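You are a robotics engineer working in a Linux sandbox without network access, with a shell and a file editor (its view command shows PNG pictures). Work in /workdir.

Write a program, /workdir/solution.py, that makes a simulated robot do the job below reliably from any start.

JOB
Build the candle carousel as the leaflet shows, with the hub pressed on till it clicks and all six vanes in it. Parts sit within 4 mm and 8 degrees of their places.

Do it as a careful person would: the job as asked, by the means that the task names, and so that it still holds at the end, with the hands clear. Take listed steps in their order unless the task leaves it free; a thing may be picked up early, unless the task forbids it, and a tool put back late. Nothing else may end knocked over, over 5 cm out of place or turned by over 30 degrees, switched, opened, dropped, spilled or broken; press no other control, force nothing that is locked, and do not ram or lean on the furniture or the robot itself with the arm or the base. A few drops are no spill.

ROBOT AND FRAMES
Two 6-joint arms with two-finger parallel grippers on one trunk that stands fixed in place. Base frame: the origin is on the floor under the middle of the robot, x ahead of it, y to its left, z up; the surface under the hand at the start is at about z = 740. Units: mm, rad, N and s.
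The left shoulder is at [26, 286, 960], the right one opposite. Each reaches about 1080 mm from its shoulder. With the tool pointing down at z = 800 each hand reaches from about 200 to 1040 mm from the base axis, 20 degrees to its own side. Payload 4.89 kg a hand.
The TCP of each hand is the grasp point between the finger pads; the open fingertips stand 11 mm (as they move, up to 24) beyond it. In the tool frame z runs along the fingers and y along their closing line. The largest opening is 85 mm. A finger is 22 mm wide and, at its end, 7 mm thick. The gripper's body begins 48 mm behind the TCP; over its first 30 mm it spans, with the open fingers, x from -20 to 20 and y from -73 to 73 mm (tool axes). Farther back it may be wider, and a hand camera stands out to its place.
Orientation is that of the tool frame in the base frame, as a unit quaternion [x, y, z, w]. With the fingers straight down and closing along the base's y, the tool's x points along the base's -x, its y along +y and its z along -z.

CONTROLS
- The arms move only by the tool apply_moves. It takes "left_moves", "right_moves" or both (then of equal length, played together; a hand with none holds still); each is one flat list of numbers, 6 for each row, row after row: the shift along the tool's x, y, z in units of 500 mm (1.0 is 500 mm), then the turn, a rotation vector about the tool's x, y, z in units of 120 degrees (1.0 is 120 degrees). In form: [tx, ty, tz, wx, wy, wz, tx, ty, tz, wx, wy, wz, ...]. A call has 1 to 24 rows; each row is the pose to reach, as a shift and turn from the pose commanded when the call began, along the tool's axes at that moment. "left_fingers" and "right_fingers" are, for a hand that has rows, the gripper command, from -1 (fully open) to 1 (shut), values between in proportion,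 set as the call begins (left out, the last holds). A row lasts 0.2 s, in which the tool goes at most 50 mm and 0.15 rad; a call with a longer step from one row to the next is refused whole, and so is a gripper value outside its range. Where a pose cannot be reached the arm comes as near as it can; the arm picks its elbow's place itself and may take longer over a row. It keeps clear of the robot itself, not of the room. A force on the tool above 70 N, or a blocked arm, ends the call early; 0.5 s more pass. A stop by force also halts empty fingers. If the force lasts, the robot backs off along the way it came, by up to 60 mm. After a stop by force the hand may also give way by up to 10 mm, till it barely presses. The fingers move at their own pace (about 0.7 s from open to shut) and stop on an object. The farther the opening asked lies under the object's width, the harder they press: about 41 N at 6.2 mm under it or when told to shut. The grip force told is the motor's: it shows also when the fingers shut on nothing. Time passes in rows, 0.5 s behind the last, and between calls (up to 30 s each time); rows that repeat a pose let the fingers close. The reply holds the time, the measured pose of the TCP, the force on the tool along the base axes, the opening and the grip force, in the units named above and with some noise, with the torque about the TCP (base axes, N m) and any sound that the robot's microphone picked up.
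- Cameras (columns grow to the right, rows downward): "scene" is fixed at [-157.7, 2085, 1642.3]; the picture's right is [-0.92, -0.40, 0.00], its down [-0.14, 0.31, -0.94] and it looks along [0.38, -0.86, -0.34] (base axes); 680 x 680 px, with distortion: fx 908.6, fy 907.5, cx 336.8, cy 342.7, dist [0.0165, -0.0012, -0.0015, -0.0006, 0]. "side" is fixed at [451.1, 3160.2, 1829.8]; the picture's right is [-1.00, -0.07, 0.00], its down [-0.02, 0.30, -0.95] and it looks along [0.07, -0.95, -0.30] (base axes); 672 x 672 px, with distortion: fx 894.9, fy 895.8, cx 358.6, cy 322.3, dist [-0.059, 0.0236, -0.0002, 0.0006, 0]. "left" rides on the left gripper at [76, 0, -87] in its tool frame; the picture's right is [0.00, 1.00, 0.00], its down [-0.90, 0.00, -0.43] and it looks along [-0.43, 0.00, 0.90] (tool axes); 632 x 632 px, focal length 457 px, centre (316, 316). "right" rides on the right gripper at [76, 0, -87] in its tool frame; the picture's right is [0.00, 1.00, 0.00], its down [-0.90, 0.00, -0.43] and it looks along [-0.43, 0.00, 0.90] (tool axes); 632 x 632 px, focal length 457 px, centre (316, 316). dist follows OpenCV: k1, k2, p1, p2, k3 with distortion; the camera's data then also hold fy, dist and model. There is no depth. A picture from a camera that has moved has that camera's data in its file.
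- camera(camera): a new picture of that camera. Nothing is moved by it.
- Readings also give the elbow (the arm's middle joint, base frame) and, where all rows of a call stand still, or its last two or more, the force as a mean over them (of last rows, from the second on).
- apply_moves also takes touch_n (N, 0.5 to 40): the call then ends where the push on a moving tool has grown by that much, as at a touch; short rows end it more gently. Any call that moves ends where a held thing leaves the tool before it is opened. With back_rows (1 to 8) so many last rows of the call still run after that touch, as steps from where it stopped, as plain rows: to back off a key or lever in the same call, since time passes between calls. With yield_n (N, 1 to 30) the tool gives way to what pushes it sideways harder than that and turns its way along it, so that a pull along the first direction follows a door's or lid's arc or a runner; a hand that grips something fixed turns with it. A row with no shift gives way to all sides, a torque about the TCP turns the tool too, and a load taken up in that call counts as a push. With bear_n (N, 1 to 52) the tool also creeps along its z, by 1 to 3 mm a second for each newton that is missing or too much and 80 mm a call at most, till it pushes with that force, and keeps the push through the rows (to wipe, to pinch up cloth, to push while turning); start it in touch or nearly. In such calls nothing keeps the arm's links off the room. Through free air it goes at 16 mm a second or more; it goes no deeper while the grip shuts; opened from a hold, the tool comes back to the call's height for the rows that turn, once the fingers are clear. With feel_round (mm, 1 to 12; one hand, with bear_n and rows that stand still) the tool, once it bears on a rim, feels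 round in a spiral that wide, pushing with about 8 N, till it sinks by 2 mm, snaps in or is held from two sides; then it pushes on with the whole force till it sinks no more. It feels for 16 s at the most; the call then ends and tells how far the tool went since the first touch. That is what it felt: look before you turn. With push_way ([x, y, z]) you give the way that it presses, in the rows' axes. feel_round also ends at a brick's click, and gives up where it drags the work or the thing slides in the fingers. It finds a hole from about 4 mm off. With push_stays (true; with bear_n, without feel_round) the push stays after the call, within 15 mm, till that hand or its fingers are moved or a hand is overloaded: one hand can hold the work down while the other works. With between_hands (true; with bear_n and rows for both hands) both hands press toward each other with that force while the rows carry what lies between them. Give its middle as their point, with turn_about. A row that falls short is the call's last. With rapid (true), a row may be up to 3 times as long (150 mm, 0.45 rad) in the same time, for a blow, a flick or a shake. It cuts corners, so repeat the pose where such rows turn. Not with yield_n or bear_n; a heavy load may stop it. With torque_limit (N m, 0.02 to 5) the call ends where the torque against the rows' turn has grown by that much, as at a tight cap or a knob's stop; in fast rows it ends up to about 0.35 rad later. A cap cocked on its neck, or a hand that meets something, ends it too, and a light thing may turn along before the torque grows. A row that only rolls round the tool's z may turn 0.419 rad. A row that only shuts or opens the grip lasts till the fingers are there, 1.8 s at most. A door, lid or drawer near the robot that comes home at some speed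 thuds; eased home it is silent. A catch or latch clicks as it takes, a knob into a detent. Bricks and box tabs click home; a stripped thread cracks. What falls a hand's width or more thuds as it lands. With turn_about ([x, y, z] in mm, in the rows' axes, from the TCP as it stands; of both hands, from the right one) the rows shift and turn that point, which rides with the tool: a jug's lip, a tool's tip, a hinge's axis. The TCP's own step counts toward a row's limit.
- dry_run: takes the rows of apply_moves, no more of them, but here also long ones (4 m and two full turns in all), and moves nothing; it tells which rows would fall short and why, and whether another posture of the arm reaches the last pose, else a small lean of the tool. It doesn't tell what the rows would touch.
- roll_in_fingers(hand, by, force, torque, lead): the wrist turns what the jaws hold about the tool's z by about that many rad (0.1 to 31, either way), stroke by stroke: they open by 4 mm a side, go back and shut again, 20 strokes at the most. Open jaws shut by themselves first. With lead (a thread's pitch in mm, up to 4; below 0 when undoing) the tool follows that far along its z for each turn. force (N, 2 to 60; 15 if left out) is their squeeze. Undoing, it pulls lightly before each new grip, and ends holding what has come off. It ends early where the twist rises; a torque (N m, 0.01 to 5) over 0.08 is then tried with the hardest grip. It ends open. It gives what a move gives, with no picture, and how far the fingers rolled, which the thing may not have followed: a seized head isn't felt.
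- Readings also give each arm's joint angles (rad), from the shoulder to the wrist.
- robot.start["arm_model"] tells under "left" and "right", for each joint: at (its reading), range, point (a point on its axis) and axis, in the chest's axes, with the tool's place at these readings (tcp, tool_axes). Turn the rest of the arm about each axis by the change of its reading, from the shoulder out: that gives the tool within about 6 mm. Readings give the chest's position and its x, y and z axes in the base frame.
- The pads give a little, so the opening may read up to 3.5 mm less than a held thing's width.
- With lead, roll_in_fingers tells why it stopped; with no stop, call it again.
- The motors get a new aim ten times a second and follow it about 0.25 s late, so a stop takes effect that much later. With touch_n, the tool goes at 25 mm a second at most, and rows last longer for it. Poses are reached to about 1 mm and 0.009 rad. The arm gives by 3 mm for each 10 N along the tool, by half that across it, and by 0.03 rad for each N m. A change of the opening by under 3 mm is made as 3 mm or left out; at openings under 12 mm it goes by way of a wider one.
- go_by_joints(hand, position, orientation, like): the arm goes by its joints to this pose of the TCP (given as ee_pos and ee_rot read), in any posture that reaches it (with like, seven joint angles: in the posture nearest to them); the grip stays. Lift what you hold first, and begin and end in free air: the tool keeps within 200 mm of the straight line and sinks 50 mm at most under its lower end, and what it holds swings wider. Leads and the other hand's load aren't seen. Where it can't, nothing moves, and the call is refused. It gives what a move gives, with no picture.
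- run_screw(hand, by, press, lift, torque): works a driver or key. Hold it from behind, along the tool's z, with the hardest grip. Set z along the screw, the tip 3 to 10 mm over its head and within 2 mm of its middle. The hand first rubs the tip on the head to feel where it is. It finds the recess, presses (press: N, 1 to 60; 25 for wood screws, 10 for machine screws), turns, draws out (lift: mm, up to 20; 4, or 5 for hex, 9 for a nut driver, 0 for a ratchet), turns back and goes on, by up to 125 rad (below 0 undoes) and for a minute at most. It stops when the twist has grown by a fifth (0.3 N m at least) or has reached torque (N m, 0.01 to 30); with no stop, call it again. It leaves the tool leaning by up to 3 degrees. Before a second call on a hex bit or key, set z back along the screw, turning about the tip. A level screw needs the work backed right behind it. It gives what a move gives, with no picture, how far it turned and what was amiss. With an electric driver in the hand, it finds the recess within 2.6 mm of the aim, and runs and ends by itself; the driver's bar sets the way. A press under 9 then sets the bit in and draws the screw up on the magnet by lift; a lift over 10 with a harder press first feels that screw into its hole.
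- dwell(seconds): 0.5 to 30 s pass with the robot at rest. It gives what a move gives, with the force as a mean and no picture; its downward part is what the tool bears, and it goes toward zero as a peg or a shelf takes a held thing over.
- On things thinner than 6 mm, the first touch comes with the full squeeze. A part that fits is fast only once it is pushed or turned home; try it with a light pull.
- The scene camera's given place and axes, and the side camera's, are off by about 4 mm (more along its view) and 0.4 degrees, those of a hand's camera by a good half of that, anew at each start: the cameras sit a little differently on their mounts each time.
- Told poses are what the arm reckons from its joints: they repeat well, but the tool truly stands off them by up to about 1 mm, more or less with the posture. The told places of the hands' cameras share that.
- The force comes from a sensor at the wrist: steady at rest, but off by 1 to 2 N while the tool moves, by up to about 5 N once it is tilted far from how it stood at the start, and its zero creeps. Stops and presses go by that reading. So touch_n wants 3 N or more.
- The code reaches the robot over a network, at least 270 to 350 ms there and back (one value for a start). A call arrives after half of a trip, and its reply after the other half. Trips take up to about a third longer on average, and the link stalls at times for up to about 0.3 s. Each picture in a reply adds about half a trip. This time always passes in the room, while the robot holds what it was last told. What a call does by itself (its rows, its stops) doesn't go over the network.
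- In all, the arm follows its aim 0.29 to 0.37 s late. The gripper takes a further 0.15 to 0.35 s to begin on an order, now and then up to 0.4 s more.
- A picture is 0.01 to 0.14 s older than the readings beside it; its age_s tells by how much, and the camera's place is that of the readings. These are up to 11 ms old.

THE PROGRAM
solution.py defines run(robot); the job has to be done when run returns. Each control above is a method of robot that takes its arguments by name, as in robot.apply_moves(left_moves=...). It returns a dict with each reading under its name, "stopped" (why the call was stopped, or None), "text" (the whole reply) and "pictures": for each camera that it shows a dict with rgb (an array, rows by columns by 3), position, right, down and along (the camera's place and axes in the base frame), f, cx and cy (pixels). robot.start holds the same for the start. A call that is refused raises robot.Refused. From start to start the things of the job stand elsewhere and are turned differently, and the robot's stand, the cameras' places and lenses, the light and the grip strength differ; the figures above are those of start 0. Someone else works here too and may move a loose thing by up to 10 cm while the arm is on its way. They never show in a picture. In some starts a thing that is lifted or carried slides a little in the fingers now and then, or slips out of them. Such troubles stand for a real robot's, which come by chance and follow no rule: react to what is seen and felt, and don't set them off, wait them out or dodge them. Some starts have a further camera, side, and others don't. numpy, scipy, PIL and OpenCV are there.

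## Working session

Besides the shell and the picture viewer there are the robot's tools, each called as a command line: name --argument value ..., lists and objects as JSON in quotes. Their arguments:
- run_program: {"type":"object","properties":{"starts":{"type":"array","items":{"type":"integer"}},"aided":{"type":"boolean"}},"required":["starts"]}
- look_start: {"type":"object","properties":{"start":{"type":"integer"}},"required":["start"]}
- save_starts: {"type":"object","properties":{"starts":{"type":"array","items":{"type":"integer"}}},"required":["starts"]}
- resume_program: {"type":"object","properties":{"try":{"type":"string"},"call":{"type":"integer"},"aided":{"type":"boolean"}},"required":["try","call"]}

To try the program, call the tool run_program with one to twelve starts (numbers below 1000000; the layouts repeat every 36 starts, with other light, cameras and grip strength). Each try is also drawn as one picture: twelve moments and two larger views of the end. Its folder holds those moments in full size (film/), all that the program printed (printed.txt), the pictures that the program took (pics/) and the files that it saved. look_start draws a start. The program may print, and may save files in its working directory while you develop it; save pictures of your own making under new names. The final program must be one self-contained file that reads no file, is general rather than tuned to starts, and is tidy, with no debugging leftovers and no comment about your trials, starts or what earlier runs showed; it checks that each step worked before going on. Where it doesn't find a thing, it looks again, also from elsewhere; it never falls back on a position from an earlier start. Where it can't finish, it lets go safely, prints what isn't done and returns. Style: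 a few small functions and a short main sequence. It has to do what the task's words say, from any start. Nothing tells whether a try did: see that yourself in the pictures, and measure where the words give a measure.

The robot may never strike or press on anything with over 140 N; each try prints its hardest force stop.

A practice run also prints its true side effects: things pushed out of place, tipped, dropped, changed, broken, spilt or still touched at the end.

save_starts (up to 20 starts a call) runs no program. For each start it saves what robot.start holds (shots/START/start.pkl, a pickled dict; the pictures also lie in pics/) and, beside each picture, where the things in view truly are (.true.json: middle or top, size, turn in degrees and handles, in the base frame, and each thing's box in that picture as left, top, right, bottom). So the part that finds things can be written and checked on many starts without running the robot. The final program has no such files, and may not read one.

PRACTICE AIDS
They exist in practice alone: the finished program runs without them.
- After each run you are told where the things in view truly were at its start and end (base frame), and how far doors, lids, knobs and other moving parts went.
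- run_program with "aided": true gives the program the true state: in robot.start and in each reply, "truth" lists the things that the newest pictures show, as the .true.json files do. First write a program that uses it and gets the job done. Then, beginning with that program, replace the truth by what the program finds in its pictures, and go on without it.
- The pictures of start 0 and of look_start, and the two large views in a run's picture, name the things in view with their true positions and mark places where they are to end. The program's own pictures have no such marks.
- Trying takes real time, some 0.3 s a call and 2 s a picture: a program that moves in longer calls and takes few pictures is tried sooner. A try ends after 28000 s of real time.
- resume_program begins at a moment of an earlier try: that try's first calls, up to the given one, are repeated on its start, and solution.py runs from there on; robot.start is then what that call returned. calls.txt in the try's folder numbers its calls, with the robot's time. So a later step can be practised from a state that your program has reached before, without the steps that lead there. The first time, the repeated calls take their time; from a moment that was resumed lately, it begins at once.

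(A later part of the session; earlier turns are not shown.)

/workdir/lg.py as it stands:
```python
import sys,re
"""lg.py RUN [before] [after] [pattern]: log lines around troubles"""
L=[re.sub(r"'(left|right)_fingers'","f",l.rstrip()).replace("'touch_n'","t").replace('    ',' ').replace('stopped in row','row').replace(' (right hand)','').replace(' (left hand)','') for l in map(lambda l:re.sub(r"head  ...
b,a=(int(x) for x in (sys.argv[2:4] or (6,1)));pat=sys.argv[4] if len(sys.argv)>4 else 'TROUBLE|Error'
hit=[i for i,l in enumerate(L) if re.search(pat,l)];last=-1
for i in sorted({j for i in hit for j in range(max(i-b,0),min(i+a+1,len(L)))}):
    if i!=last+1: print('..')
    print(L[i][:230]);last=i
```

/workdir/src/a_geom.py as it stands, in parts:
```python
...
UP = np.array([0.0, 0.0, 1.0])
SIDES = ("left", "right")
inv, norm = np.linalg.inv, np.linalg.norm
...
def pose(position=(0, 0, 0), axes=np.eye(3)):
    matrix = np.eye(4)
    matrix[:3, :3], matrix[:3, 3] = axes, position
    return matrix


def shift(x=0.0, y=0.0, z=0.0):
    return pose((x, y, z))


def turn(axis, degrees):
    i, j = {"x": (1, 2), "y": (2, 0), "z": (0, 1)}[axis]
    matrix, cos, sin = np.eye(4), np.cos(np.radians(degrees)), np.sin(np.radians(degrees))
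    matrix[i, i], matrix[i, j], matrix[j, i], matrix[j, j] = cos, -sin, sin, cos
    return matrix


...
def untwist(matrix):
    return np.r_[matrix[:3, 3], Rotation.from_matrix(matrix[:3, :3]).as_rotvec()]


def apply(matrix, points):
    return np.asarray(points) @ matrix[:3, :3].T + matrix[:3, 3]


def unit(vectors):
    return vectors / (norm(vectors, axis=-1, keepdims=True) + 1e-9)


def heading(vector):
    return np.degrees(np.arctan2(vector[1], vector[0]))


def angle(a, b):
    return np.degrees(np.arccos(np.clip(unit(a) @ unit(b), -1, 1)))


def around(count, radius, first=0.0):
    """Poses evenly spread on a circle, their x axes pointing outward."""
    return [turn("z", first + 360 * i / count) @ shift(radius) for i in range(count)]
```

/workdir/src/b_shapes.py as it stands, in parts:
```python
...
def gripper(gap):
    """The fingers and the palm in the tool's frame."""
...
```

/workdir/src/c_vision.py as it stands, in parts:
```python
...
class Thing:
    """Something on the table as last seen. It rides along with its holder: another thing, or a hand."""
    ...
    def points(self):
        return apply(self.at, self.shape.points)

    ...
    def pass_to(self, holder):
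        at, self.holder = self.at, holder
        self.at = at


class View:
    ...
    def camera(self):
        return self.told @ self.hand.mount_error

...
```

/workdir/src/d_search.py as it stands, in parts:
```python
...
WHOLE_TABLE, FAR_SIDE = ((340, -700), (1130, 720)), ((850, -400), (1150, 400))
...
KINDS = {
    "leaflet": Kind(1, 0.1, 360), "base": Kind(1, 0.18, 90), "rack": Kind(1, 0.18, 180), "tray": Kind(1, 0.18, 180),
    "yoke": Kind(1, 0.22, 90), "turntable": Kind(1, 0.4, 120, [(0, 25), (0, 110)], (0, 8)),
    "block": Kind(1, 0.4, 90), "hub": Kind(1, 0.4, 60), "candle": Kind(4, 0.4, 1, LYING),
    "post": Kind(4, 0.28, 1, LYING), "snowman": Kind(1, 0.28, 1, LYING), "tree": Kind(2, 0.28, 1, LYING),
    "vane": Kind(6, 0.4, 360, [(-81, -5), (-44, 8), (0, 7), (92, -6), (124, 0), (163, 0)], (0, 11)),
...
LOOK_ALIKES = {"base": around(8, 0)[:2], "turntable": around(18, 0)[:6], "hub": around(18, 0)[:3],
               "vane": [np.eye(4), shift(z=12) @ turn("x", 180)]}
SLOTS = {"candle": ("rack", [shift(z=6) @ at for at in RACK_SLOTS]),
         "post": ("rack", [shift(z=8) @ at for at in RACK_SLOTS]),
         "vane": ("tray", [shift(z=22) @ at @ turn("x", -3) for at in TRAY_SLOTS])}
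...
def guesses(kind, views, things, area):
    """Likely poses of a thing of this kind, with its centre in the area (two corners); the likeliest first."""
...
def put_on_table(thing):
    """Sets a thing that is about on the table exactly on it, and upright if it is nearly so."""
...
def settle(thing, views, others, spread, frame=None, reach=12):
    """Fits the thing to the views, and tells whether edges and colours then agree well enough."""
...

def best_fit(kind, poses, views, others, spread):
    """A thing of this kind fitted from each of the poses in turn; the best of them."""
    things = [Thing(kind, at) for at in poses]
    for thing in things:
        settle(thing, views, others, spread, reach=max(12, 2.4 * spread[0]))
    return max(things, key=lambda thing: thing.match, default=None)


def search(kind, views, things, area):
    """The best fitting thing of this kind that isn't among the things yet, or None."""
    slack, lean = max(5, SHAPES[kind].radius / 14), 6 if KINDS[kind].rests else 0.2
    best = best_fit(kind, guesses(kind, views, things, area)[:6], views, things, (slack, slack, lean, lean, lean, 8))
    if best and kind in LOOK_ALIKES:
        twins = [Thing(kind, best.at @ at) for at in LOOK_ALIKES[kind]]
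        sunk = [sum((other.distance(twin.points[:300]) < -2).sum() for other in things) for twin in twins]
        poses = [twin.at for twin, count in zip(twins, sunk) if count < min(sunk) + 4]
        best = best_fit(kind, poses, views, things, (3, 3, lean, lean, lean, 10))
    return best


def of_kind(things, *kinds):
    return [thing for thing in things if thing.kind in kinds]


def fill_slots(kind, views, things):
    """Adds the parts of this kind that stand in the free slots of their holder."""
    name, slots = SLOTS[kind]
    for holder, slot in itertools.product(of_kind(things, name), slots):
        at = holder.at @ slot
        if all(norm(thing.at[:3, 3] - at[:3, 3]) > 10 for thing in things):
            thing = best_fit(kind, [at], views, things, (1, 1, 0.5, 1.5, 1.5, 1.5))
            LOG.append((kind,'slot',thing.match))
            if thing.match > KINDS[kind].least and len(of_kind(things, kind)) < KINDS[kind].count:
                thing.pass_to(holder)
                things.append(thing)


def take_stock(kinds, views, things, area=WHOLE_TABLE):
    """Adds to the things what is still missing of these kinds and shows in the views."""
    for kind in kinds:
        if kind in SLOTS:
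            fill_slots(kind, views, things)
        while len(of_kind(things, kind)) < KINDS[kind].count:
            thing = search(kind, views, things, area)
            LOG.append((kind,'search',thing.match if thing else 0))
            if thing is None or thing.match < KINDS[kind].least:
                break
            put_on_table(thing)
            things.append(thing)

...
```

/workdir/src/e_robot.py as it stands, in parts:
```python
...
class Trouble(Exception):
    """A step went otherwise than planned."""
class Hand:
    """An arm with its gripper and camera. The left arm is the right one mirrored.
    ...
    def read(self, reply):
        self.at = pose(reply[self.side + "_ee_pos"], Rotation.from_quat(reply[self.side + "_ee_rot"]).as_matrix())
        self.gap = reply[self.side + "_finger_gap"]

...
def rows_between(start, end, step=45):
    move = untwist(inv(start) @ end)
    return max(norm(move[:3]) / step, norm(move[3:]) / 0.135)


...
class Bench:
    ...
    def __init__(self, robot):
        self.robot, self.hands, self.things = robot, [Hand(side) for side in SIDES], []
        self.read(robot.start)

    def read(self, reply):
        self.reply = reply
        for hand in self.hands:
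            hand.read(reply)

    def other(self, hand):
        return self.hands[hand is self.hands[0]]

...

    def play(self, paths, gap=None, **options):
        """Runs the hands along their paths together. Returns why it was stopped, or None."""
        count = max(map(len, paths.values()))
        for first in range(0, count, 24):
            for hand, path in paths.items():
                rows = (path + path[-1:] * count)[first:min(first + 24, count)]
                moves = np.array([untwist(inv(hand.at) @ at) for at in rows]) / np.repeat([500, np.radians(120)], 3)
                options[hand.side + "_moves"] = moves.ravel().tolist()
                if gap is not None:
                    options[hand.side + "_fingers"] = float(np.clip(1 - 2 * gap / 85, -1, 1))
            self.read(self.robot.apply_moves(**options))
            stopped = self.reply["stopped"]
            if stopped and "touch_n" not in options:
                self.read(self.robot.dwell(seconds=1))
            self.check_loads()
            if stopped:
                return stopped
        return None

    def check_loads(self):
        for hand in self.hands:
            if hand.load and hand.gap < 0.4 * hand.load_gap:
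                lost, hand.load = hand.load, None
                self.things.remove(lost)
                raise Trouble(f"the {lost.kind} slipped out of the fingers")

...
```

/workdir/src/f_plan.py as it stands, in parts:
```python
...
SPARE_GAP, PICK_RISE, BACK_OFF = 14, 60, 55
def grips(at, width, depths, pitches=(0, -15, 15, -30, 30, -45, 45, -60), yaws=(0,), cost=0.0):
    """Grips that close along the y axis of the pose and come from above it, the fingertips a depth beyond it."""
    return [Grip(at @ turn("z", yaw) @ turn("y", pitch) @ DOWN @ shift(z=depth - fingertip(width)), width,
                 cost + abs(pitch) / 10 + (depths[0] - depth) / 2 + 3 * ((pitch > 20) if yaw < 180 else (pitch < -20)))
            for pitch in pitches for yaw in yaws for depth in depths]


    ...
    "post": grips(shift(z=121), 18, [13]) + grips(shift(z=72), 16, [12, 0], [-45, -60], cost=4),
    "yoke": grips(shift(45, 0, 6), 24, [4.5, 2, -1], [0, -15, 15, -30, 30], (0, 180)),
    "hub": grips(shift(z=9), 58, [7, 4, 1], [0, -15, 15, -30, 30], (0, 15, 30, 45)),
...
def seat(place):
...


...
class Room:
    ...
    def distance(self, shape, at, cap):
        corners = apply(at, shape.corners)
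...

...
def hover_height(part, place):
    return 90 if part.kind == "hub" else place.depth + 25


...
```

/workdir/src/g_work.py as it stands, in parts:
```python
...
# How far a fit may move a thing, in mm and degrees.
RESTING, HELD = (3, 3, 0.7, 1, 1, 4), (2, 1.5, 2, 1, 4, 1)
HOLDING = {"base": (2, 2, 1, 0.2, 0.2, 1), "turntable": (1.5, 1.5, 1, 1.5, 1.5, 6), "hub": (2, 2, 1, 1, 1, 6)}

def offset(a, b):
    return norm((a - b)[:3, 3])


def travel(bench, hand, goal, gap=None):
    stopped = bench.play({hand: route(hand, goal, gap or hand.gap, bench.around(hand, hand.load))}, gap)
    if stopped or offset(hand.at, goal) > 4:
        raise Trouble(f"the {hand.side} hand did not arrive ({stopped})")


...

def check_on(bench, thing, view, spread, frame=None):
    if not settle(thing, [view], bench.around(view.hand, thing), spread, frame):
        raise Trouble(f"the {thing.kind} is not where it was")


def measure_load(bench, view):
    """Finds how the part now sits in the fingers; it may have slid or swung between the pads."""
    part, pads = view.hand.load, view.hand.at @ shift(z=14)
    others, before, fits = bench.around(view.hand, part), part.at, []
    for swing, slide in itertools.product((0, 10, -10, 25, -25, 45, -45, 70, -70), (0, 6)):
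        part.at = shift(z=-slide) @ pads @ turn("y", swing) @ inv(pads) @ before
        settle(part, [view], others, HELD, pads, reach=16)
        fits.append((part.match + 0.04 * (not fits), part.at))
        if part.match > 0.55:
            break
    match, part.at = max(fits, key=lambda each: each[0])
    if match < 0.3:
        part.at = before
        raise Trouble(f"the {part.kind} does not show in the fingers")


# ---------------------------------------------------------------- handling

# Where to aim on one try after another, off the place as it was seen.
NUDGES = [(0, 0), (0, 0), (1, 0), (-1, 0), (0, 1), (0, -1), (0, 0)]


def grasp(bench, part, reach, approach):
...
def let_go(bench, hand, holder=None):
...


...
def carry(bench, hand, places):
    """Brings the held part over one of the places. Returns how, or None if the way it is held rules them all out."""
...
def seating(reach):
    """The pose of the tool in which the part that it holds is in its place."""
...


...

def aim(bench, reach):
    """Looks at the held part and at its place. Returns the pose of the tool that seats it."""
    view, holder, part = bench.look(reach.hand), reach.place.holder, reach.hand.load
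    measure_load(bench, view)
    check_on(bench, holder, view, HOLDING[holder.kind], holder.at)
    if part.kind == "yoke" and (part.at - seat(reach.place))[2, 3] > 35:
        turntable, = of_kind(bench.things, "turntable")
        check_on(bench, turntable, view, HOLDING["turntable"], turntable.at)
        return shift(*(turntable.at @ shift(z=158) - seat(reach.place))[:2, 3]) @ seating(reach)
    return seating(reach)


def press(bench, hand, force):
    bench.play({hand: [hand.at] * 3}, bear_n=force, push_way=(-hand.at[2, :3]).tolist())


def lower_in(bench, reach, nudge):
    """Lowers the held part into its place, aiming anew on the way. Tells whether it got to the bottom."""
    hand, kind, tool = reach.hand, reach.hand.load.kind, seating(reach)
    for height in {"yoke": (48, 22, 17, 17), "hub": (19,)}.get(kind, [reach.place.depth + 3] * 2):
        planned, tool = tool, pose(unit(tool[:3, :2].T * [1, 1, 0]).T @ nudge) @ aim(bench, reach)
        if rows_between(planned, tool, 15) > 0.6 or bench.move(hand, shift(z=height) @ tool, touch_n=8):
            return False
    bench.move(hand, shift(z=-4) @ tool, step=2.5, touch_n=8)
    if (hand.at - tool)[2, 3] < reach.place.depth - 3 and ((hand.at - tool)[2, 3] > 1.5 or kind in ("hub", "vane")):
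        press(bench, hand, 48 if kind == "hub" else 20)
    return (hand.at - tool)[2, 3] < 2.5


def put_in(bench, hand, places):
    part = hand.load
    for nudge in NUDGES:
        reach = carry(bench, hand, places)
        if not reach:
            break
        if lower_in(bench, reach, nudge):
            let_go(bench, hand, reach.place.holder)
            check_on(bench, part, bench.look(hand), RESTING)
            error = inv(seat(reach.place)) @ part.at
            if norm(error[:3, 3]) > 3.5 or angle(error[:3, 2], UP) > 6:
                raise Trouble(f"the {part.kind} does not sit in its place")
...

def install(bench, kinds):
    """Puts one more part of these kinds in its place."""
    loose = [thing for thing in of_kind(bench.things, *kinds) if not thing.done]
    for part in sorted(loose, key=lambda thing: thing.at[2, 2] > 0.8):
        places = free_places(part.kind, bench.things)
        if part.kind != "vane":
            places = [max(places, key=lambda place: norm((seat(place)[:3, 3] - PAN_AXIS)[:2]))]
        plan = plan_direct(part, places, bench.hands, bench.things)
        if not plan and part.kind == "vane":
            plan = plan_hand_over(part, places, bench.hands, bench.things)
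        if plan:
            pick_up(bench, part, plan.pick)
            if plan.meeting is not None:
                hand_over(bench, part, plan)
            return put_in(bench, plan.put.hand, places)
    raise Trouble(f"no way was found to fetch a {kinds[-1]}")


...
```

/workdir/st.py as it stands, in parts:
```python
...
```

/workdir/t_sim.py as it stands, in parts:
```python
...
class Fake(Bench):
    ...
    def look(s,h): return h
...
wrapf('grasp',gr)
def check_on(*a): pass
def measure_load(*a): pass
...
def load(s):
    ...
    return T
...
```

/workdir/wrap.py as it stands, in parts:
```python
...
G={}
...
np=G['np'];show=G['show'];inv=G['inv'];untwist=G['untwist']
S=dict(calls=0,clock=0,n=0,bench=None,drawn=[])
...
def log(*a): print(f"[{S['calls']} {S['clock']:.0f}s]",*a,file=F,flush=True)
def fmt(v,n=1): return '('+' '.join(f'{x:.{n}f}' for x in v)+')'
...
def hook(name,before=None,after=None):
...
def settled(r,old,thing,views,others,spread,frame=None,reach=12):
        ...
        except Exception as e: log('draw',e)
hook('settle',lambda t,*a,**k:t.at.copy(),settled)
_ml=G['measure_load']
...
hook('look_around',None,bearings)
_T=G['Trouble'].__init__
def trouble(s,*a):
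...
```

```bash
cd /workdir && python3 st.py 013_start1 013_start3 013_start4 | cut -c1-150; grep -h -B1 bear_n runs/013_start*/log.txt | cut -c1-150; sed -n 265,272p runs/013_start4/calls.txt | cut -c1-200
```

```text
013_start1
  turn r p  0 n5 #1 m0.82 1st [-0.4  0.6  0.3] rest [-0.5  0.4  0.1] end 0.80 [-0.3  0.5 -0.3] 754.4 
  snow r p  0 n5 #8 m0.45 1st [-0.1 -0.8  0.4] rest [-0.2  1.9  0.4] end 0.44 [ 0.2  0.7 -0.2] 783.4 
  tree r p 30 n5 #15 m0.57 1st [-0.3 -0.6  1.2] rest [0.  0.1 0.2] end 0.64 [-0.2  1.2  0.5] 784.3 
  tree r p 30 n5 #22 m0.52 1st [-0.7 -0.8  1.6] rest [ 0.2 -0.4 -0.2] end 0.67 [1.1 0.3 0.4] 784.2 
  cand r p 30 n5 #29 m0.87 1st [-0.6 -0.2  0.5] rest [-0.4  0.4  0.8] end 0.87 [-0.3  0.5 -0.3] 770.3 
  cand r p 15 n5 #36 m0.79 1st [-0.2 -0.3  1. ] rest [-0.4  0.5  0.6] end 0.88 [0.1 0.3 0. ] 769.3 
  cand r p 15 n5 #43 m0.83 1st [-0.5 -0.1  0.5] rest [ 0.5 -0.5 -0.2] end 0.84 [-0.6  0.5  0.1] 770.7 
  cand r p  0 n5 #50 m0.79 1st [-0.3 -0.2  0.8] rest [ 1.  -1.2 -0.5] end 0.80 [-0.8  0.5  0.2] 770.9 
  post r p 15 n5 #57 m0.65 1st [-0.5  0.3 -0. ] rest [0.4 2.6 0.1] end 0.64 [-0.5  0.6  0.1] 753.3 
  post r p  0 n5 #64 m0.57 1st [-0.7  1.3 -0.2] rest [ 0.1 -0.2  0.1] end 0.62 [-0.6  0.3  0.1] 753.4 
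  post r p  0 n5 #71 m0.66 1st [-0.6  1.2  0.5] rest [ 0.1 -0.2  0. ] end 0.71 [-0.   0.5  0.3] 753.6 
  post r p  0 n5 #78 m0.66 1st [-0.8  0.9  0.1] rest [ 0.2 -0.2  0. ] end 0.65 [-0.6  0.3  0.3] 753.5 
  yoke l p  0 n17 #85 m0.46 1st [ 0.1  0.5 -0.3] rest [  2.6  -2.  -21.6] end 0.49 [-0.1  0.1  0.1] 952.8 
013_start3
  turn l p  0 n5 #1 m0.76 1st [-0.6  0.5  0.6] rest [-0.2  0.3  0.1] end 0.78 [-0.1  1.1  0.2] 755.2 
  snow r p  0 n5 #8 m0.46 1st [ 0.1 -0.8  0.3] rest [-2.2  4.   0.3] end 0.45 [-1.8 -0.3  0.1] 780.3 press
  snow r p  0 n5 #15 m0.45 1st [-0.8  0.5  1.6] rest [-2.2  3.8  0.6] end 0.00 [-3.   1.5 -0.1] 785.4 press
  tree r p-15 n5 #22 m0.67 1st [ 0.5 -1.  -0.8] rest [ 0.1 -0.1  0.2] end 0.55 [-1.4  0.2  0.3] 785.1 
  tree l p 30 n5 #29 m0.53 1st [-0.8 -1.4  1.6] rest [-0.1  0.2  0.3] end 0.67 [ 1.7 -0.2  1.1] 783.9 
013_start4
  turn l p  0 n5 #1 m0.76 1st [ 0.   0.  -0.1] rest [ 0.1  0.4 -0.2] end 0.80 [-0.3  0.5  0.2] 755.0 
  snow l p  0 n5 #8 m0.43 1st [-0.2 -0.7  0.1] rest [0.  0.8 0.2] end 0.46 [ 0.4  0.9 -0. ] 784.3 
  tree r p 30 n5 #15 m0.62 1st [-0.  -0.5  0.8] rest [0.  0.1 0.2] end 0.67 [-0.6  1.1  0.6] 785.3 
  tree -
  tree r p 60 n5 #24 m0.37 1st [ 1.6  4.5 -0.3] rest [ 0.1 -0.2  0. ] end 0.50 [0.7 1.1 0.6] 785.7 
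  cand r p 30 n5 #31 m0.82 1st [-0.1 -0.2  1.5] rest [0.  0.9 0.3] end 0.90 [-0.4  0.8 -0.2] 771.0 
  cand r p 30 n5 #38 m0.82 1st [-0.5 -0.3  0.8] rest [-0.1  0.2  0.7] end 0.90 [-0.3  0.4 -0.3] 771.2 
  cand r p 15 n5 #45 m0.84 1st [-0.3  0.1  0.9] rest [0.  0.1 0.3] end 0.80 [-0.6  0.1 -0. ] 771.2 
  cand l p  0 n5 #52 m0.76 1st [-0.2 -0.1  0.7] rest [ 1.1 -1.3 -0.5] end 0.77 [-0.5  0.8  0.2] 771.1 
  post r p 30 n5 #59 m0.67 1st [-0.6  0.5  0.4] rest [-0.1  0.1  0.1] end 0.66 [0.4 0.4 0. ] 754.4 
  post r p 15 n5 #66 m0.61 1st [-0.4  0.9  0. ] rest [-0.1  0.  -0.2] end 0.59 [-0.2  0.7 -0.1] 753.7 
  post r p 15 n5 #73 m0.65 1st [-0.9  1.2  0.5] rest [-0.2  0.3  0.1] end 0.74 [-0.5  0.2  0.3] 754.8 
  post r p  0 n5 #80 m0.58 1st [-1.   0.8 -0. ] rest [0. 0. 0.] end 0.64 [-1.  -0.1  0.3] 754.6 
  yoke l p  0 n7 #87 m0.56 1st [ 0.2 -0.1 -0.4] rest [0. 0. 0.] end 0.63 [-0.7  0.6  0.6] 882.8 
  hub l p  0 n4 #100 m0.83 1st [-0.5  0.5  0.3] rest [0.  0.  0.1] end 0.31 [1.7 1.7 0.5] 905.9 press
[47 99s]    mv r 6 {'touch_n': 8} (768.0 54.2 849.0) F(-0.3 0.2 1.0) gap 18.7 STOP stopped in row 6 (right hand): touch
[48 101s]    mv r 3 {'bear_n': 20} (769.0 55.7 848.0) F(0.8 2.6 16.2) gap 18.7  
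--
[172 339s]    mv r 9 {'touch_n': 8} (671.5 22.4 829.0) F(-0.5 -0.2 0.9) gap 14.1 STOP stopped in row 9 (right hand): touch
[173 340s]    mv r 3 {'bear_n': 20} (671.5 22.5 829.0) F(-5.0 -3.2 20.6) gap 14.1  
--
[48 107s]    mv r 6 {'touch_n': 8} (722.4 33.1 854.2) F(0.2 0.4 -0.3) gap 18.7 STOP head pan, tilt: [0.134, 0.826] | stopped in row 6 (right hand): to
[49 109s]    mv r 3 {'bear_n': 20} (724.3 33.9 848.6) F(3.7 1.3 17.9) gap 18.7  head pan, tilt: [0.134, 0.826]
--
[84 174s]    mv r 5 {'touch_n': 8} (720.9 33.6 858.7) F(0.5 0.1 1.2) gap 18.7 STOP head pan, tilt: [0.134, 0.826] | stopped in row 5 (right hand): tou
[85 175s]    mv r 3 {'bear_n': 20} (722.3 34.0 857.9) F(2.5 0.6 16.7) gap 18.7  head pan, tilt: [0.134, 0.826]
--
[267 537s]    mv l 10 {'touch_n': 8} (769.4 114.0 937.2) F(0.3 -0.3 2.1) gap 57.6 STOP stopped in row 10 (left hand): touch
[268 538s]    mv l 3 {'bear_n': 48} (770.1 113.8 927.2) F(-1.1 -0.2 16.8) gap 56.7  heard: snap
265 529.7 s camera
266 533.8 s apply_moves
267 536.9 s apply_moves
268 538.5 s apply_moves
269 540.5 s apply_moves
270 541.8 s apply_moves
271 542.2 s camera
272 544.2 s apply_moves
```

```bash
cd /workdir && python3 - <<'EOF'
import re
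def sub(f,a,b):
    s=open(f).read();assert s.count(a)==1,(f,a,s.count(a));open(f,'w').write(s.replace(a,b))
def between(f,a,b,new):
    s=open(f).read();i=s.index(a);j=s.index(b,i);open(f,'w').write(s[:i]+new+s[j:])
f='src/e_robot.py'
between(f,'    def play(self','    def check_loads','''    def play(self, paths, gap=None, **options):
        """Runs the hands along their paths together. Returns why it was stopped, or None."""
        done, count, stopped = 0, max(map(len, paths.values())), None
        while done < count and not stopped:
            moves = np.array([[untwist(inv(hand.at) @ at) for at in (path + path[-1:] * count)[done:count][:24]]
                              for hand, path in paths.items()])
            turns = norm(np.diff(moves[:, :, 3:], axis=1), axis=2).max(0)
            rows = 1 + np.argmax(np.append(turns, 1) > 0.147)
            for hand, move in zip(paths, moves / np.repeat([500, np.radians(120)], 3)):
                options[hand.side + "_moves"] = move[:rows].ravel().tolist()
                if gap is not None:
                    options[hand.side + "_fingers"] = float(np.clip(1 - 2 * gap / 85, -1, 1))
            self.read(self.robot.apply_moves(**options))
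            done, stopped = done + rows, self.reply["stopped"]
            if stopped and "touch_n" not in options:
                self.read(self.robot.dwell(seconds=1))
            self.check_loads()
        return stopped

''')
sub(f,'''        self.robot, self.hands, self.things = robot, [Hand(side) for side in SIDES], []
''','''        self.robot, self.hands, self.things, self.clicks = robot, [Hand(side) for side in SIDES], [], 0
''')
sub(f,'''        self.reply = reply
''','''        self.reply = reply
        self.clicks += "heard: snap" in reply.get("text", "")
''')
f='src/d_search.py'
between(f,'def best_fit(','def search(','''def refit(thing, poses, views, others, spread, frame=None, enough=1.0):
    """Fits the thing from each of the poses in turn, till it matches well enough, and keeps the best fit."""
    fits = []
    for thing.at in poses:
        settle(thing, views, others, spread, frame, max(12, 2.4 * spread[0]))
        fits.append((thing.match, thing.at))
        if thing.match > enough:
            break
    thing.match, thing.at = max(fits, key=lambda each: each[0], default=(0, thing.at))
    return thing.match >= KINDS[thing.kind].least


''')
between(f,'def search(','def of_kind','''def search(kind, views, things, area):
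    """The best fitting thing of this kind that isn't among the things yet, or None."""
    thing = Thing(kind, np.eye(4))
    slack, lean = max(5, thing.shape.radius / 14), 6 if KINDS[kind].rests else 0.2
    refit(thing, guesses(kind, views, things, area)[:6], views, things, (slack, slack, lean, lean, lean, 8))
    if thing.match and kind in LOOK_ALIKES:
        twins = [Thing(kind, thing.at @ at) for at in LOOK_ALIKES[kind]]
        sunk = [sum((other.distance(twin.points[:300]) < -2).sum() for other in things) for twin in twins]
        poses = [twin.at for twin, count in zip(twins, sunk) if count < min(sunk) + 4]
        refit(thing, poses, views, things, (3, 3, lean, lean, lean, 10))
    put_on_table(thing)
    return thing if thing.match >= KINDS[kind].least else None


''')
s=open(f).read();s=s[:s.index('def fill_slots')]+'''def fill_slots(kind, views, things):
    """Adds the parts of this kind that stand in the free slots of their holder."""
    name, slots = SLOTS[kind]
    for holder, slot in itertools.product(of_kind(things, name), slots):
        thing = Thing(kind, holder.at @ slot)
        free = all(offset(thing.at, other.at) > 10 for other in things)
        if free and lacking(kind, things) and settle(thing, views, things, (1, 1, 0.5, 1.5, 1.5, 1.5)):
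            thing.pass_to(holder)
            things.append(thing)


def lacking(kind, things):
    return KINDS[kind].count - len(of_kind(things, kind))


def take_stock(kinds, views, things, area=WHOLE_TABLE):
    """Adds to the things what is still missing of these kinds and shows in the views."""
    for kind in kinds:
        if kind in SLOTS:
            fill_slots(kind, views, things)
        while lacking(kind, things) and (thing := search(kind, views, things, area)):
            things.append(thing)


''';open(f,'w').write(s)
f='src/a_geom.py'
sub(f,'def heading(','''def offset(a, b):
    """How far apart two poses are."""
    return norm((a - b)[:3, 3])


def heading(''')
f='src/g_work.py'
between(f,'RESTING, HELD','def travel','''RESTING, GRIPPED, SLID = (3, 3, 0.7, 1, 1, 4), (1.5, 1.5, 0.05, 1, 3, 1), (1, 1, 3, 1, 5, 1)
HOLDING = {"base": (2, 2, 0.3, 0.1, 0.1, 1), "turntable": (1.5, 1.5, 0.3, 0.3, 0.3, 6), "hub": (2, 2, 0.3, 1, 1, 6)}


''')
between(f,'def check_on','# ---------------------------------------------------------------- handling','''def check_on(bench, thing, view, spread, frame=None):
    """Fits a thing anew in a close view; the hub may have spun."""
    poses = [thing.at @ turn("z", yaw) for yaw in ((0, 20, -20) if thing.kind == "hub" else (0,))]
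    if not refit(thing, poses, [view], bench.around(view.hand, thing), spread, frame):
        raise Trouble(f"the {thing.kind} is not where it was")


def measure_load(bench, view):
    """Finds how the part sits in the fingers. Its distance from the camera is kept, unless it has slid or swung."""
    part, pads = view.hand.load, view.hand.at @ shift(z=14)
    others, before = bench.around(view.hand, part), part.at
    sight = apply(inv(pads), part.centre) - apply(inv(pads), view.camera[:3, 3])
    settle(part, [view], others, GRIPPED, pads @ turn("y", heading(sight[::-2])))
    match, at = part.match, part.at
    if match > 0.4 and norm(apply(at - before, apply(inv(before), pads[:3, 3]))) < 2.2:
        return
    poses = [shift(z=-slide) @ pads @ turn("y", swing) @ inv(pads) @ before
             for swing in (0, 10, -10, 20, -20, 32, -32, 45, -45, 70, -70) for slide in (0, 6)]
    refit(part, poses, [view], others, SLID, pads, 0.55)
    if part.match < match - 0.05:
        part.match, part.at = match, at
    if part.match < 0.3:
        part.at = before
        raise Trouble(f"the {part.kind} does not show in the fingers")


''')
between(f,'def aim(','def install(','''def aim(bench, reach):
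    """Looks at the held part and at its place. Returns the pose of the tool that seats it."""
    view, holder = bench.look(reach.hand), reach.place.holder
    measure_load(bench, view)
    check_on(bench, holder, view, HOLDING[holder.kind], holder.at)
    return seating(reach)


def lower_in(bench, reach, nudge):
    """Lowers the held part into its place, aiming anew on the way. Tells whether it got to the bottom."""
    hand, kind, tool, depth = reach.hand, reach.hand.load.kind, seating(reach), reach.place.depth
    for height in {"yoke": (48, 34, 18), "hub": (24, 19)}.get(kind, (depth + 8, depth + 3)):
        planned, tool = tool, pose(unit(tool[:3, :2].T * [1, 1, 0]).T @ nudge) @ aim(bench, reach)
        if rows_between(planned, tool, 15) > 0.6:
            return False
        if bench.move(hand, shift(z=height) @ tool, step=45 if height > depth else 2.5, touch_n=5):
            return False
    tool = pose(unit(tool[:3, :2].T * [1, 1, 0]).T @ nudge) @ aim(bench, reach)
    bench.move(hand, shift(z=-3) @ tool, step=2.5, touch_n=5)
    return (hand.at - tool)[2, 3] < min(depth / 2, 5)


def press_home(bench, hand, hub):
    """Presses on the middle of the hub with the shut fingertips."""
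    corners = apply(hand.at, gripper(0).corners)
    tip = corners[corners[:, 2] < corners[:, 2].min() + 1.5].mean(0)
    touch = pose(apply(hub.at, 18 * UP) - tip) @ hand.at
    bench.move(hand, shift(z=12) @ touch, gap=0)
    bench.move(hand, shift(z=-3) @ touch, step=2.5, touch_n=5)
    bench.play({hand: [hand.at] * 10}, bear_n=52, push_way=(-hand.at[2, :3]).tolist())
    bench.move(hand, shift(z=PICK_RISE) @ touch, gap=50)


def put_in(bench, hand, places):
    part = hand.load
    for nudge in NUDGES:
        reach = carry(bench, hand, places)
        if not reach:
            break
        if lower_in(bench, reach, nudge):
            let_go(bench, hand, reach.place.holder)
            part.at = seat(reach.place) @ reach.spin
            if part.kind == "hub":
                press_home(bench, hand, part)
            check_on(bench, part, bench.look(hand), RESTING)
            error = inv(seat(reach.place)) @ part.at
            if norm(error[:3, 3]) > 3.5 or angle(error[:3, 2], UP) > 6:
                raise Trouble(f"the {part.kind} does not sit in its place")
            part.done = True
            return
        rise = seat(reach.place)[2, 3] + hover_height(part, reach.place) - part.at[2, 3]
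        bench.move(hand, shift(z=max(rise, 0)) @ hand.at, step=10)
        measure_load(bench, bench.look(hand))
    raise Trouble(f"the {part.kind} does not go into its place")


''')
f='src/f_plan.py'
sub(f,'return 90 if','return 105 if')
sub(f,'grips(shift(45, 0, 6), 24','grips(shift(32, 0, 6), 24')
f='wrap.py'
sub(f,"_T=G['Trouble'].__init__","""_play=G['Bench'].play
def play(b,paths,*a,**k):
    r=_play(b,paths,*a,**k)
    if len(paths)==1 and not r:
        (h,p),=paths.items();log('     err',fmt((h.at-p[-1])[:3,3],2),fmt(untwist(h.at@inv(p[-1]))[3:]*57.3,2))
    return r
G['Bench'].play=play
_T=G['Trouble'].__init__""")
sub(f,"hook('settle',lambda t,*a,**k:t.at.copy(),settled)","""_co=G['check_on']
def check_on(b,t,view,spread,frame=None):
    old=t.at.copy();S['quiet']=1
    try: _co(b,t,view,spread,frame)
    finally: S['quiet']=0;settled(t.match>G['KINDS'][t.kind].least,old,t,[view],b.around(view.hand,t),spread,frame)
G['check_on']=check_on""")
EOF
echo '{"troubles":1,"resume":"/workdir/runs/013_start4/state236.pkl"}' > opt.json
export OMP_NUM_THREADS=1 OPENBLAS_NUM_THREADS=1; python3 t_sim.py 4; grep -n "LOG\|best_fit" *.py src/*.py | head
```

```text
4 [770. 114.] 22s cpu 597s H26:2> vaR-15:2 H26:3> vaL0:1 H26:3> vaR-15:5 vaL0:5 vaL0:5 vaL0:5
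t_find.py:9:    H,V=survey_views(s);T=truth(s);things=[];t0=time.time();LOG.clear()
t_find.py:16:      'odd',[tuple(show(t.at)[2:5].round(0).tolist()) for t in of_kind(things,'vane') if not t.holder and abs(show(t.at)[3]+81)>4],'rej',[(k[:3],w[:2],round(float(q),2)) for k,w,q in LOG if 0.6*KINDS[k].least<q<KINDS[k].least and k in list(KINDS)[5:]],flush=True)
```

resume_program --try "013_start4" --call 236

```text
start 4: the program ran to its end; ended at 769 s after 149 calls; force stops 0; side effects: cc vane is still touched; picture: runs/014_start4/film.png
truly, at the start (base frame, mm): carousel base middle [770.0, 113.0, 762.0], turned -91.0 degrees; carousel turntable middle [575.0, -148.0, 835.0], turned -128.0 degrees; wooden tree middle [609.0, -338.0, 772.0], turned 129.0 degrees; wooden tree middle [830.0, -31.0, 772.0], turned -51.0 degrees; wooden snowman middle [694.0, -28.0, 772.0], turned 154.0 degrees; turned post middle [752.0, -123.0, 819.0], turned -71.0 degrees; red candle middle [699.0, -142.0, 780.0], turned -71.0 degrees; turned post middle [770.0, -175.0, 819.0], turned -71.0 degrees; red candle middle [717.0, -193.0, 780.0], turned -71.0 degrees; turned post middle [788.0, -227.0, 819.0], turned -71.0 degrees; red candle middle [736.0, -245.0, 780.0], turned -71.0 degrees; turned post middle [807.0, -279.0, 819.0], turned -71.0 degrees; red candle middle [754.0, -297.0, 780.0], turned -71.0 degrees; cross yoke middle [810.0, 376.0, 746.0], turned 174.0 degrees; fan vane middle [619.0, 495.0, 765.0], turned 0.0 degrees; fan vane middle [619.0, 449.0, 765.0], turned 0.0 degrees
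truly, at the end (base frame, mm): carousel base middle [770.0, 113.0, 762.0], turned -91.0 degrees; carousel turntable middle [770.0, 113.0, 843.0], turned -106.0 degrees; wooden tree middle [735.0, 123.0, 816.0], turned -179.0 degrees; wooden tree middle [778.0, 78.0, 816.0], turned -7.0 degrees; wooden snowman middle [796.0, 138.0, 816.0], turned -143.0 degrees; turned post middle [712.0, 57.0, 825.0], turned -47.0 degrees; red candle middle [689.0, 115.0, 804.0], turned -62.0 degrees; turned post middle [714.0, 170.0, 825.0], turned -48.0 degrees; red candle middle [768.0, 33.0, 804.0], turned -31.0 degrees; turned post middle [825.0, 56.0, 825.0], turned -54.0 degrees; red candle middle [771.0, 193.0, 804.0], turned -79.0 degrees; turned post middle [827.0, 169.0, 825.0], turned -59.0 degrees; cross yoke middle [770.0, 113.0, 889.0], turned 134.0 degrees; fan vane middle [619.0, 495.0, 765.0], turned 0.0 degrees; fan vane middle [619.0, 449.0, 765.0], turned 0.0 degrees; fan vane middle [619.0, 403.0, 765.0], turned 0.0 degrees
the vane is not where it was
TROUBLE the vane is not where it was
done 15 real 1370
```

```bash
cd /workdir && python3 lg.py 014_start4 0 400 "install \('yoke" | cut -c1-190 | head -120
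```

```text
[0 0s] == install ('yoke',)
[0 0s] plan yoke (810.2 376.6 740.1 0.1 -0.1 -5.7) 0.1s left w24 (32 0 26 180 0 180) cost 1.3; left w24 (32 0 26 180 0 180) cost 0.5;
[1 478s] mv r 24  (421.8 -560.3 1100.8) F(0.9 -0.1 0.0) gap 30.9
[2 479s] mv r 3  (419.8 -560.5 1100.0) F(0.2 0.1 -0.2) gap 30.9
[2 479s]   err (-0.20 -0.50 0.00) (-0.23 0.11 -0.00)
[3 485s] mv l 21 {f: 0.11} (841.9 373.2 824.9) F(0.0 0.3 0.0) gap 37.5
[3 485s]   err (-0.07 -0.21 -0.79) (-0.18 -0.15 0.01)
[4 485s]   fit#1 yoke 0.77  d (0.1 -0.1 -0.2 -0.1 -0.0 -0.0) at (810.2 376.6 739.9 -0.0 -0.1 -5.8)
[5 489s] mv l 3 {t: 5} (841.5 372.9 764.9) F(0.2 -0.4 0.4) gap 37.5
[5 489s]   err (-0.53 -0.46 -0.57) (-0.10 -0.15 0.04)
[6 490s] mv l 1 {f: 1.0} (841.7 372.9 765.2) F(0.0 -0.3 0.4) gap 24.0
[6 490s]   err (0.20 0.00 0.30) (0.47 0.21 0.00)
[7 492s] mv l 4  (841.7 372.7 825.0) F(0.6 0.1 -0.9) gap 24.0
[7 492s]   err (0.00 -0.20 -0.20) (-0.10 0.35 0.00)
[8 492s]   fit#2 yoke 0.63  d (-0.5 -0.6 -0.2 0.3 -0.1 0.1) at (810.1 376.2 800.3 -0.1 0.2 -5.8)
[9 497s] mv l 15  (791.7 90.9 978.7) F(0.7 0.1 -0.6) gap 24.0
[9 497s]   err (-0.72 -0.02 0.03) (-0.47 -0.10 -0.02)
[10 497s]   fit#3 yoke 0.59  d (0.0 -0.0 0.0 0.1 -0.1 0.0) at (769.3 113.7 953.1 -0.4 -0.4 -46.1)
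[10 497s]   fit#4 base 0.60  d (0.1 0.7 -0.3 0.0 -0.1 0.1) at (770.1 114.0 740.0 -0.0 0.0 -1.0)
[11 500s] mv l 1 {t: 5} (792.5 90.9 956.5) F(0.6 0.1 -0.2) gap 24.0
[11 500s]   err (0.14 -0.76 0.11) (0.17 -0.34 -0.10)
[12 500s]   fit#5 yoke 0.60  d (-0.0 0.0 0.0 -0.0 -0.0 -0.0) at (770.3 114.3 931.5 0.3 -0.2 -46.1)
[12 500s]   fit#6 base 0.61  d (-0.2 0.2 0.1 0.0 0.0 0.0) at (769.9 114.2 740.1 -0.0 0.0 -1.0)
[13 502s] mv l 6 {t: 5} (792.2 91.0 941.9) F(0.3 -0.6 0.4) gap 24.0
[13 502s]   err (-0.03 -0.82 -0.60) (0.43 0.26 -0.16)
[14 502s]   fit#7 yoke 0.61  d (-0.0 0.0 0.0 0.0 0.0 0.0) at (769.5 114.1 917.0 0.1 0.5 -46.1)
[14 502s]   fit#8 base 0.58  d (-0.1 0.0 -0.0 -0.0 0.0 -0.0) at (769.8 114.2 740.1 -0.0 0.0 -1.0)
[15 505s] mv l 7 {t: 5} (792.5 91.1 926.1) F(0.3 -0.1 0.1) gap 24.0
[15 505s]   err (0.39 -0.72 -0.38) (-0.16 0.16 -0.17)
[16 505s]   fit#9 yoke 0.60  d (-0.0 0.1 0.0 0.1 -0.0 0.0) at (770.2 114.3 900.9 -0.3 -0.0 -46.2)
[16 505s]   fit#10 base 0.59  d (0.1 -0.1 -0.1 -0.0 -0.0 -0.0) at (769.9 114.1 740.0 -0.0 0.0 -1.0)
[17 509s] mv l 9 {t: 5} (792.5 91.0 908.1) F(0.1 -0.1 1.4) gap 24.0 STOP row 9: touch
[18 511s] mv l 1 {f: 0.11} (792.4 91.0 908.1) F(0.5 0.0 0.3) gap 38.1
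[18 511s]   err (-0.10 0.00 0.00) (0.00 -0.00 0.00)
[19 512s] mv l 2  (792.4 91.1 967.5) F(0.1 0.0 -0.7) gap 38.1
[19 512s]   err (0.00 0.10 -0.60) (0.00 -0.00 0.00)
[20 512s]   fit#11 yoke 0.65  d (0.3 -0.1 -0.2 -0.2 -0.0 0.2) at (770.2 114.0 882.8 -0.1 -0.1 -45.8)
[20 512s] == install ('hub',)
[20 512s] plan hub (748.5 545.6 740.8 0.2 -0.3 9.0) 0.1s left w58 (-0 -0 21 -180 0 -165) cost 1.2; left w58 (-0 -0 21 -180 0 -165) cost 0.1;
[21 518s] mv l 18 {f: -0.69} (748.9 545.1 823.3) F(0.3 0.2 1.1) gap 72.0
[21 518s]   err (0.53 -0.45 1.26) (0.05 -0.00 -0.11)
[22 518s]   fit#12 hub 0.87  d (0.4 -0.3 -0.4 -0.2 0.3 -0.1) at (748.8 545.3 740.4 -0.0 -0.0 8.9)
[23 522s] mv l 3 {t: 5} (749.0 544.4 760.8) F(0.6 -0.4 0.1) gap 72.0
[23 522s]   err (0.21 -0.86 -0.84) (0.29 -0.26 -0.04)
[24 524s] mv l 1 {f: 1.0} (749.0 544.3 761.1) F(0.5 -0.2 0.4) gap 57.6
[24 524s]   err (-0.00 -0.10 0.30) (-0.02 0.11 0.00)
[25 526s] mv l 4  (749.1 545.4 821.0) F(0.4 -0.5 -0.5) gap 57.6
[25 526s]   err (0.10 1.10 -0.10) (0.00 -0.00 -0.00)
[26 526s]   fit#13 hub 0.83  d (-0.2 -0.6 -0.2 -0.0 0.3 0.7) at (749.5 545.8 800.2 0.2 0.1 8.3)
[27 531s] mv l 17  (770.5 113.9 1041.4) F(0.5 0.2 0.0) gap 57.6
[27 531s]   err (0.31 -0.68 0.82) (-0.13 0.14 0.10)
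[28 531s]   fit#14 hub 0.82  d (0.0 0.0 0.0 0.0 0.0 0.0) at (770.4 113.8 1020.6 -0.5 0.2 -23.2)
[28 531s]   fit#15 turntable 0.66  d (0.0 -0.2 -0.1 -0.2 -0.2 -3.0) at (769.8 113.7 756.4 0.0 -0.0 41.4)
[29 536s] mv l 2 {t: 5} (770.1 113.7 959.2) F(0.0 -0.6 -0.1) gap 57.6
[29 536s]   err (0.56 -0.64 -0.28) (-0.12 -0.04 0.04)
[30 536s]   fit#16 hub 0.80  d (-0.0 0.0 -0.0 -0.0 -0.1 -0.0) at (770.2 113.7 938.1 -0.1 -0.1 -26.2)
[30 536s]   fit#17 turntable 0.65  d (0.2 -0.0 -0.1 -0.0 -0.2 -1.0) at (769.9 113.8 756.3 -0.0 -0.2 40.4)
[31 538s] mv l 1 {t: 5} (769.2 113.6 954.0) F(0.0 0.0 0.5) gap 57.6
[31 538s]   err (-0.03 -0.51 -0.35) (0.48 -0.25 0.06)
[32 538s]   fit#18 hub 0.80  d (0.0 0.0 0.0 -0.0 0.0 0.0) at (769.2 113.9 933.2 0.6 -0.0 -27.2)
[32 538s]   fit#19 turntable 0.70  d (0.2 0.2 -0.1 -0.0 -0.2 -0.3) at (770.0 114.1 756.2 -0.1 -0.4 40.1)
[33 542s] mv l 9 {t: 5} (769.5 113.2 936.3) F(0.3 -0.1 1.5) gap 57.6 STOP row 9: touch
[34 543s] mv l 1 {f: -0.68} (769.5 113.3 936.3) F(0.5 0.3 0.5) gap 71.7
[34 543s]   err (-0.00 0.10 0.00) (-0.00 -0.00 0.00)
[35 545s] mv l 2  (769.3 113.4 995.7) F(0.5 0.0 -0.7) gap 71.7
[35 545s]   err (-0.20 0.10 -0.60) (-0.00 -0.00 0.00)
[36 546s] mv l 1 {f: 1.0} (768.7 113.5 969.1) F(0.4 0.1 0.3) gap 0.0
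[36 546s]   err (-0.01 0.02 0.73) (0.01 0.11 0.00)
[37 549s] mv l 7 {t: 5} (768.6 113.5 957.7) F(0.0 0.2 1.6) gap 0.0 STOP row 7: touch
[38 552s] mv l 10 {'bear_n': 52} (769.4 113.1 956.3) F(-4.7 1.3 51.9) gap 0.0  heard: snap
[38 552s]   err (0.80 -0.40 -1.40) (0.07 -0.47 0.00)
[39 554s] mv l 2 {f: -0.18} (768.3 114.0 988.7) F(0.6 -0.1 -0.3) gap 50.1
[39 554s]   err (-0.41 0.52 -27.67) (0.06 0.57 -0.00)
[40 554s]   fit#20 hub 0.78  d (1.1 0.2 0.2 -0.2 0.3 -0.3) at (770.1 113.7 914.4 -0.0 0.0 -27.9)
[40 554s] == install ('vane',)
[40 554s] plan vane (548.2 175.8 746.1 -80.5 -4.8 -42.1) 0.0s NONE
[40 554s] plan vane (548.2 175.8 746.1 -80.5 -4.8 -42.1) 2.1s left w26 (-7 -20 -1 90 0 180) cost 2.5; right w12 (24 -0 31 180 15 -0) cost 0.6;
[41 561s] mv l 14 {f: 0.06} (541.1 180.1 824.9) F(0.0 -0.5 0.7) gap 39.9
[41 561s]   err (0.06 -0.61 -0.47) (-0.03 -0.18 -0.08)
[42 561s]   fit#21 vane 0.66  d (0.4 -0.1 0.3 -0.5 0.5 0.0) at (548.6 175.6 746.5 -81.3 -4.8 -42.0)
[43 565s] mv l 3 {t: 5} (542.3 179.8 765.7) F(0.6 -0.2 1.5) gap 39.9
[43 565s]   err (0.74 -0.91 0.00) (-0.22 0.02 0.03)
[44 567s] mv l 1 {f: 1.0} (542.3 179.8 765.8) F(0.5 -0.4 1.2) gap 27.6
[44 567s]   err (0.00 0.00 0.10) (-0.00 -0.00 -0.00)
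[45 568s] mv l 3  (542.1 178.9 825.4) F(-0.8 0.3 -0.4) gap 27.6
[45 568s]   err (-0.20 -0.90 -0.40) (-0.00 -0.00 -0.00)
[46 568s]   fit#22 vane 0.35  d (0.5 -0.6 0.3 -0.2 1.2 0.9) at (548.0 174.5 806.0 -90.2 -3.7 -42.9)
[47 575s] mv l 20  (560.7 16.6 1052.6) F(0.0 -2.0 1.3) gap 27.6
[47 575s]   err (0.02 -0.44 -0.18) (0.21 0.04 0.13)
[48 575s]   fit#23 vane 0.40  d (-0.2 -0.6 -0.9 0.6 -45.4 -0.8) at (555.6 3.7 1045.4 -28.3 -40.0 171.9)
[49 581s] mv r 22 {f: 0.39} (568.0 -37.8 1126.0) F(0.0 0.0 -0.2) gap 26.1
[49 581s]   err (0.14 0.27 -0.49) (0.08 -0.01 -0.17)
[50 581s] TROUBLE the vane is not where it was
[50 581s]   fit#24 vane 0.01 LOW d (2.6 -0.8 -0.1 -0.4 0.7 4.7) at (558.1 4.6 1044.6 -27.6 -40.6 176.1)
[51 587s] mv r 22  (421.9 -560.4 1100.6) F(0.3 0.1 0.4) gap 26.1
[51 587s]   err (1.90 -0.40 0.60) (-0.00 0.11 0.11)
[52 587s]   fit#25 vane 0.40  d (0.8 0.5 1.8 -1.0 36.3 0.7) at (560.5 1.7 1040.9 -41.8 -16.7 -152.2)
[53 592s] mv l 14  (550.0 -308.2 949.3) F(-0.1 -2.1 0.8) gap 27.6
[53 592s]   err (-1.13 -0.97 -0.70) (0.03 0.09 -0.34)
[54 600s] mv l 4 {t: 4} (550.0 -308.4 773.0) F(0.4 -2.3 1.4) gap 27.6
[54 600s]   err (0.00 -0.20 0.39) (0.00 0.00 -0.00)
[55 602s] mv l 1 {f: 0.02} (549.8 -308.0 773.4) F(-0.7 -2.9 3.7) gap 41.7
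[55 602s]   err (-0.20 0.40 0.40) (0.00 0.00 -0.00)
[56 603s] mv l 2  (550.1 -307.4 832.9) F(0.7 -2.4 1.0) gap 41.1
[56 603s]   err (0.30 0.60 -0.50) (0.00 0.00 -0.00)
[57 605s] mv lr 7  (549.3 -307.5 1085.0) F(0.3 -2.4 0.3) gap 41.1
[58 610s] mv lr 19 {f: -1.0, f: -1.0} (466.6 165.2 1084.6) F(0.6 -0.1 0.6) gap 85.2
[61 614s] mv lr 9 {f: -1.0, f: -1.0} (468.0 465.3 1084.0) F(0.3 -0.7 0.6) gap 85.2
[64 618s] mv lr 8 {f: -1.0, f: -1.0} (746.7 463.0 1084.7) F(0.1 0.1 0.0) gap 85.2
[67 621s] mv lr 8 {f: -1.0, f: -1.0} (745.6 164.7 1083.7) F(0.6 0.4 0.1) gap 85.2
[70 626s] mv lr 13 {f: -1.0, f: -1.0} (687.2 234.2 1084.5) F(0.9 -0.6 0.2) gap 85.2
[73 629s] mv lr 7 {f: -1.0, f: -1.0} (688.2 494.7 1085.0) F(0.4 0.0 0.0) gap 85.2
[75 629s] found 25 [] (0.8 1.1 2.1 1.8 0.6 3.6) (-2.1 1.6 -2.3 1.0 -0.3 2.8)
[75 629s] == install ('vane',)
[75 629s] plan vane (611.7 -28.9 746.4 -80.9 -4.7 133.2) 0.0s NONE
[75 629s] plan vane (611.7 -28.9 746.4 -80.9 -4.7 133.2) 1.6s left w26 (-7 -20 -1 -90 0 0) cost 2.2; right w12 (24 -0 31 180 15 -0) cost 0.6;
[76 640s] mv r 19  (420.4 -560.2 1100.3) F(1.0 -0.1 0.3) gap 84.9
[76 640s]   err (0.40 -0.20 0.30) (-0.11 -0.11 -0.00)
[77 646s] mv l 21 {f: 0.06} (617.2 -35.0 826.7) F(0.0 -0.3 0.8) gap 39.9
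[77 646s]   err (-1.14 -0.50 1.01) (-0.20 0.26 -0.12)
```

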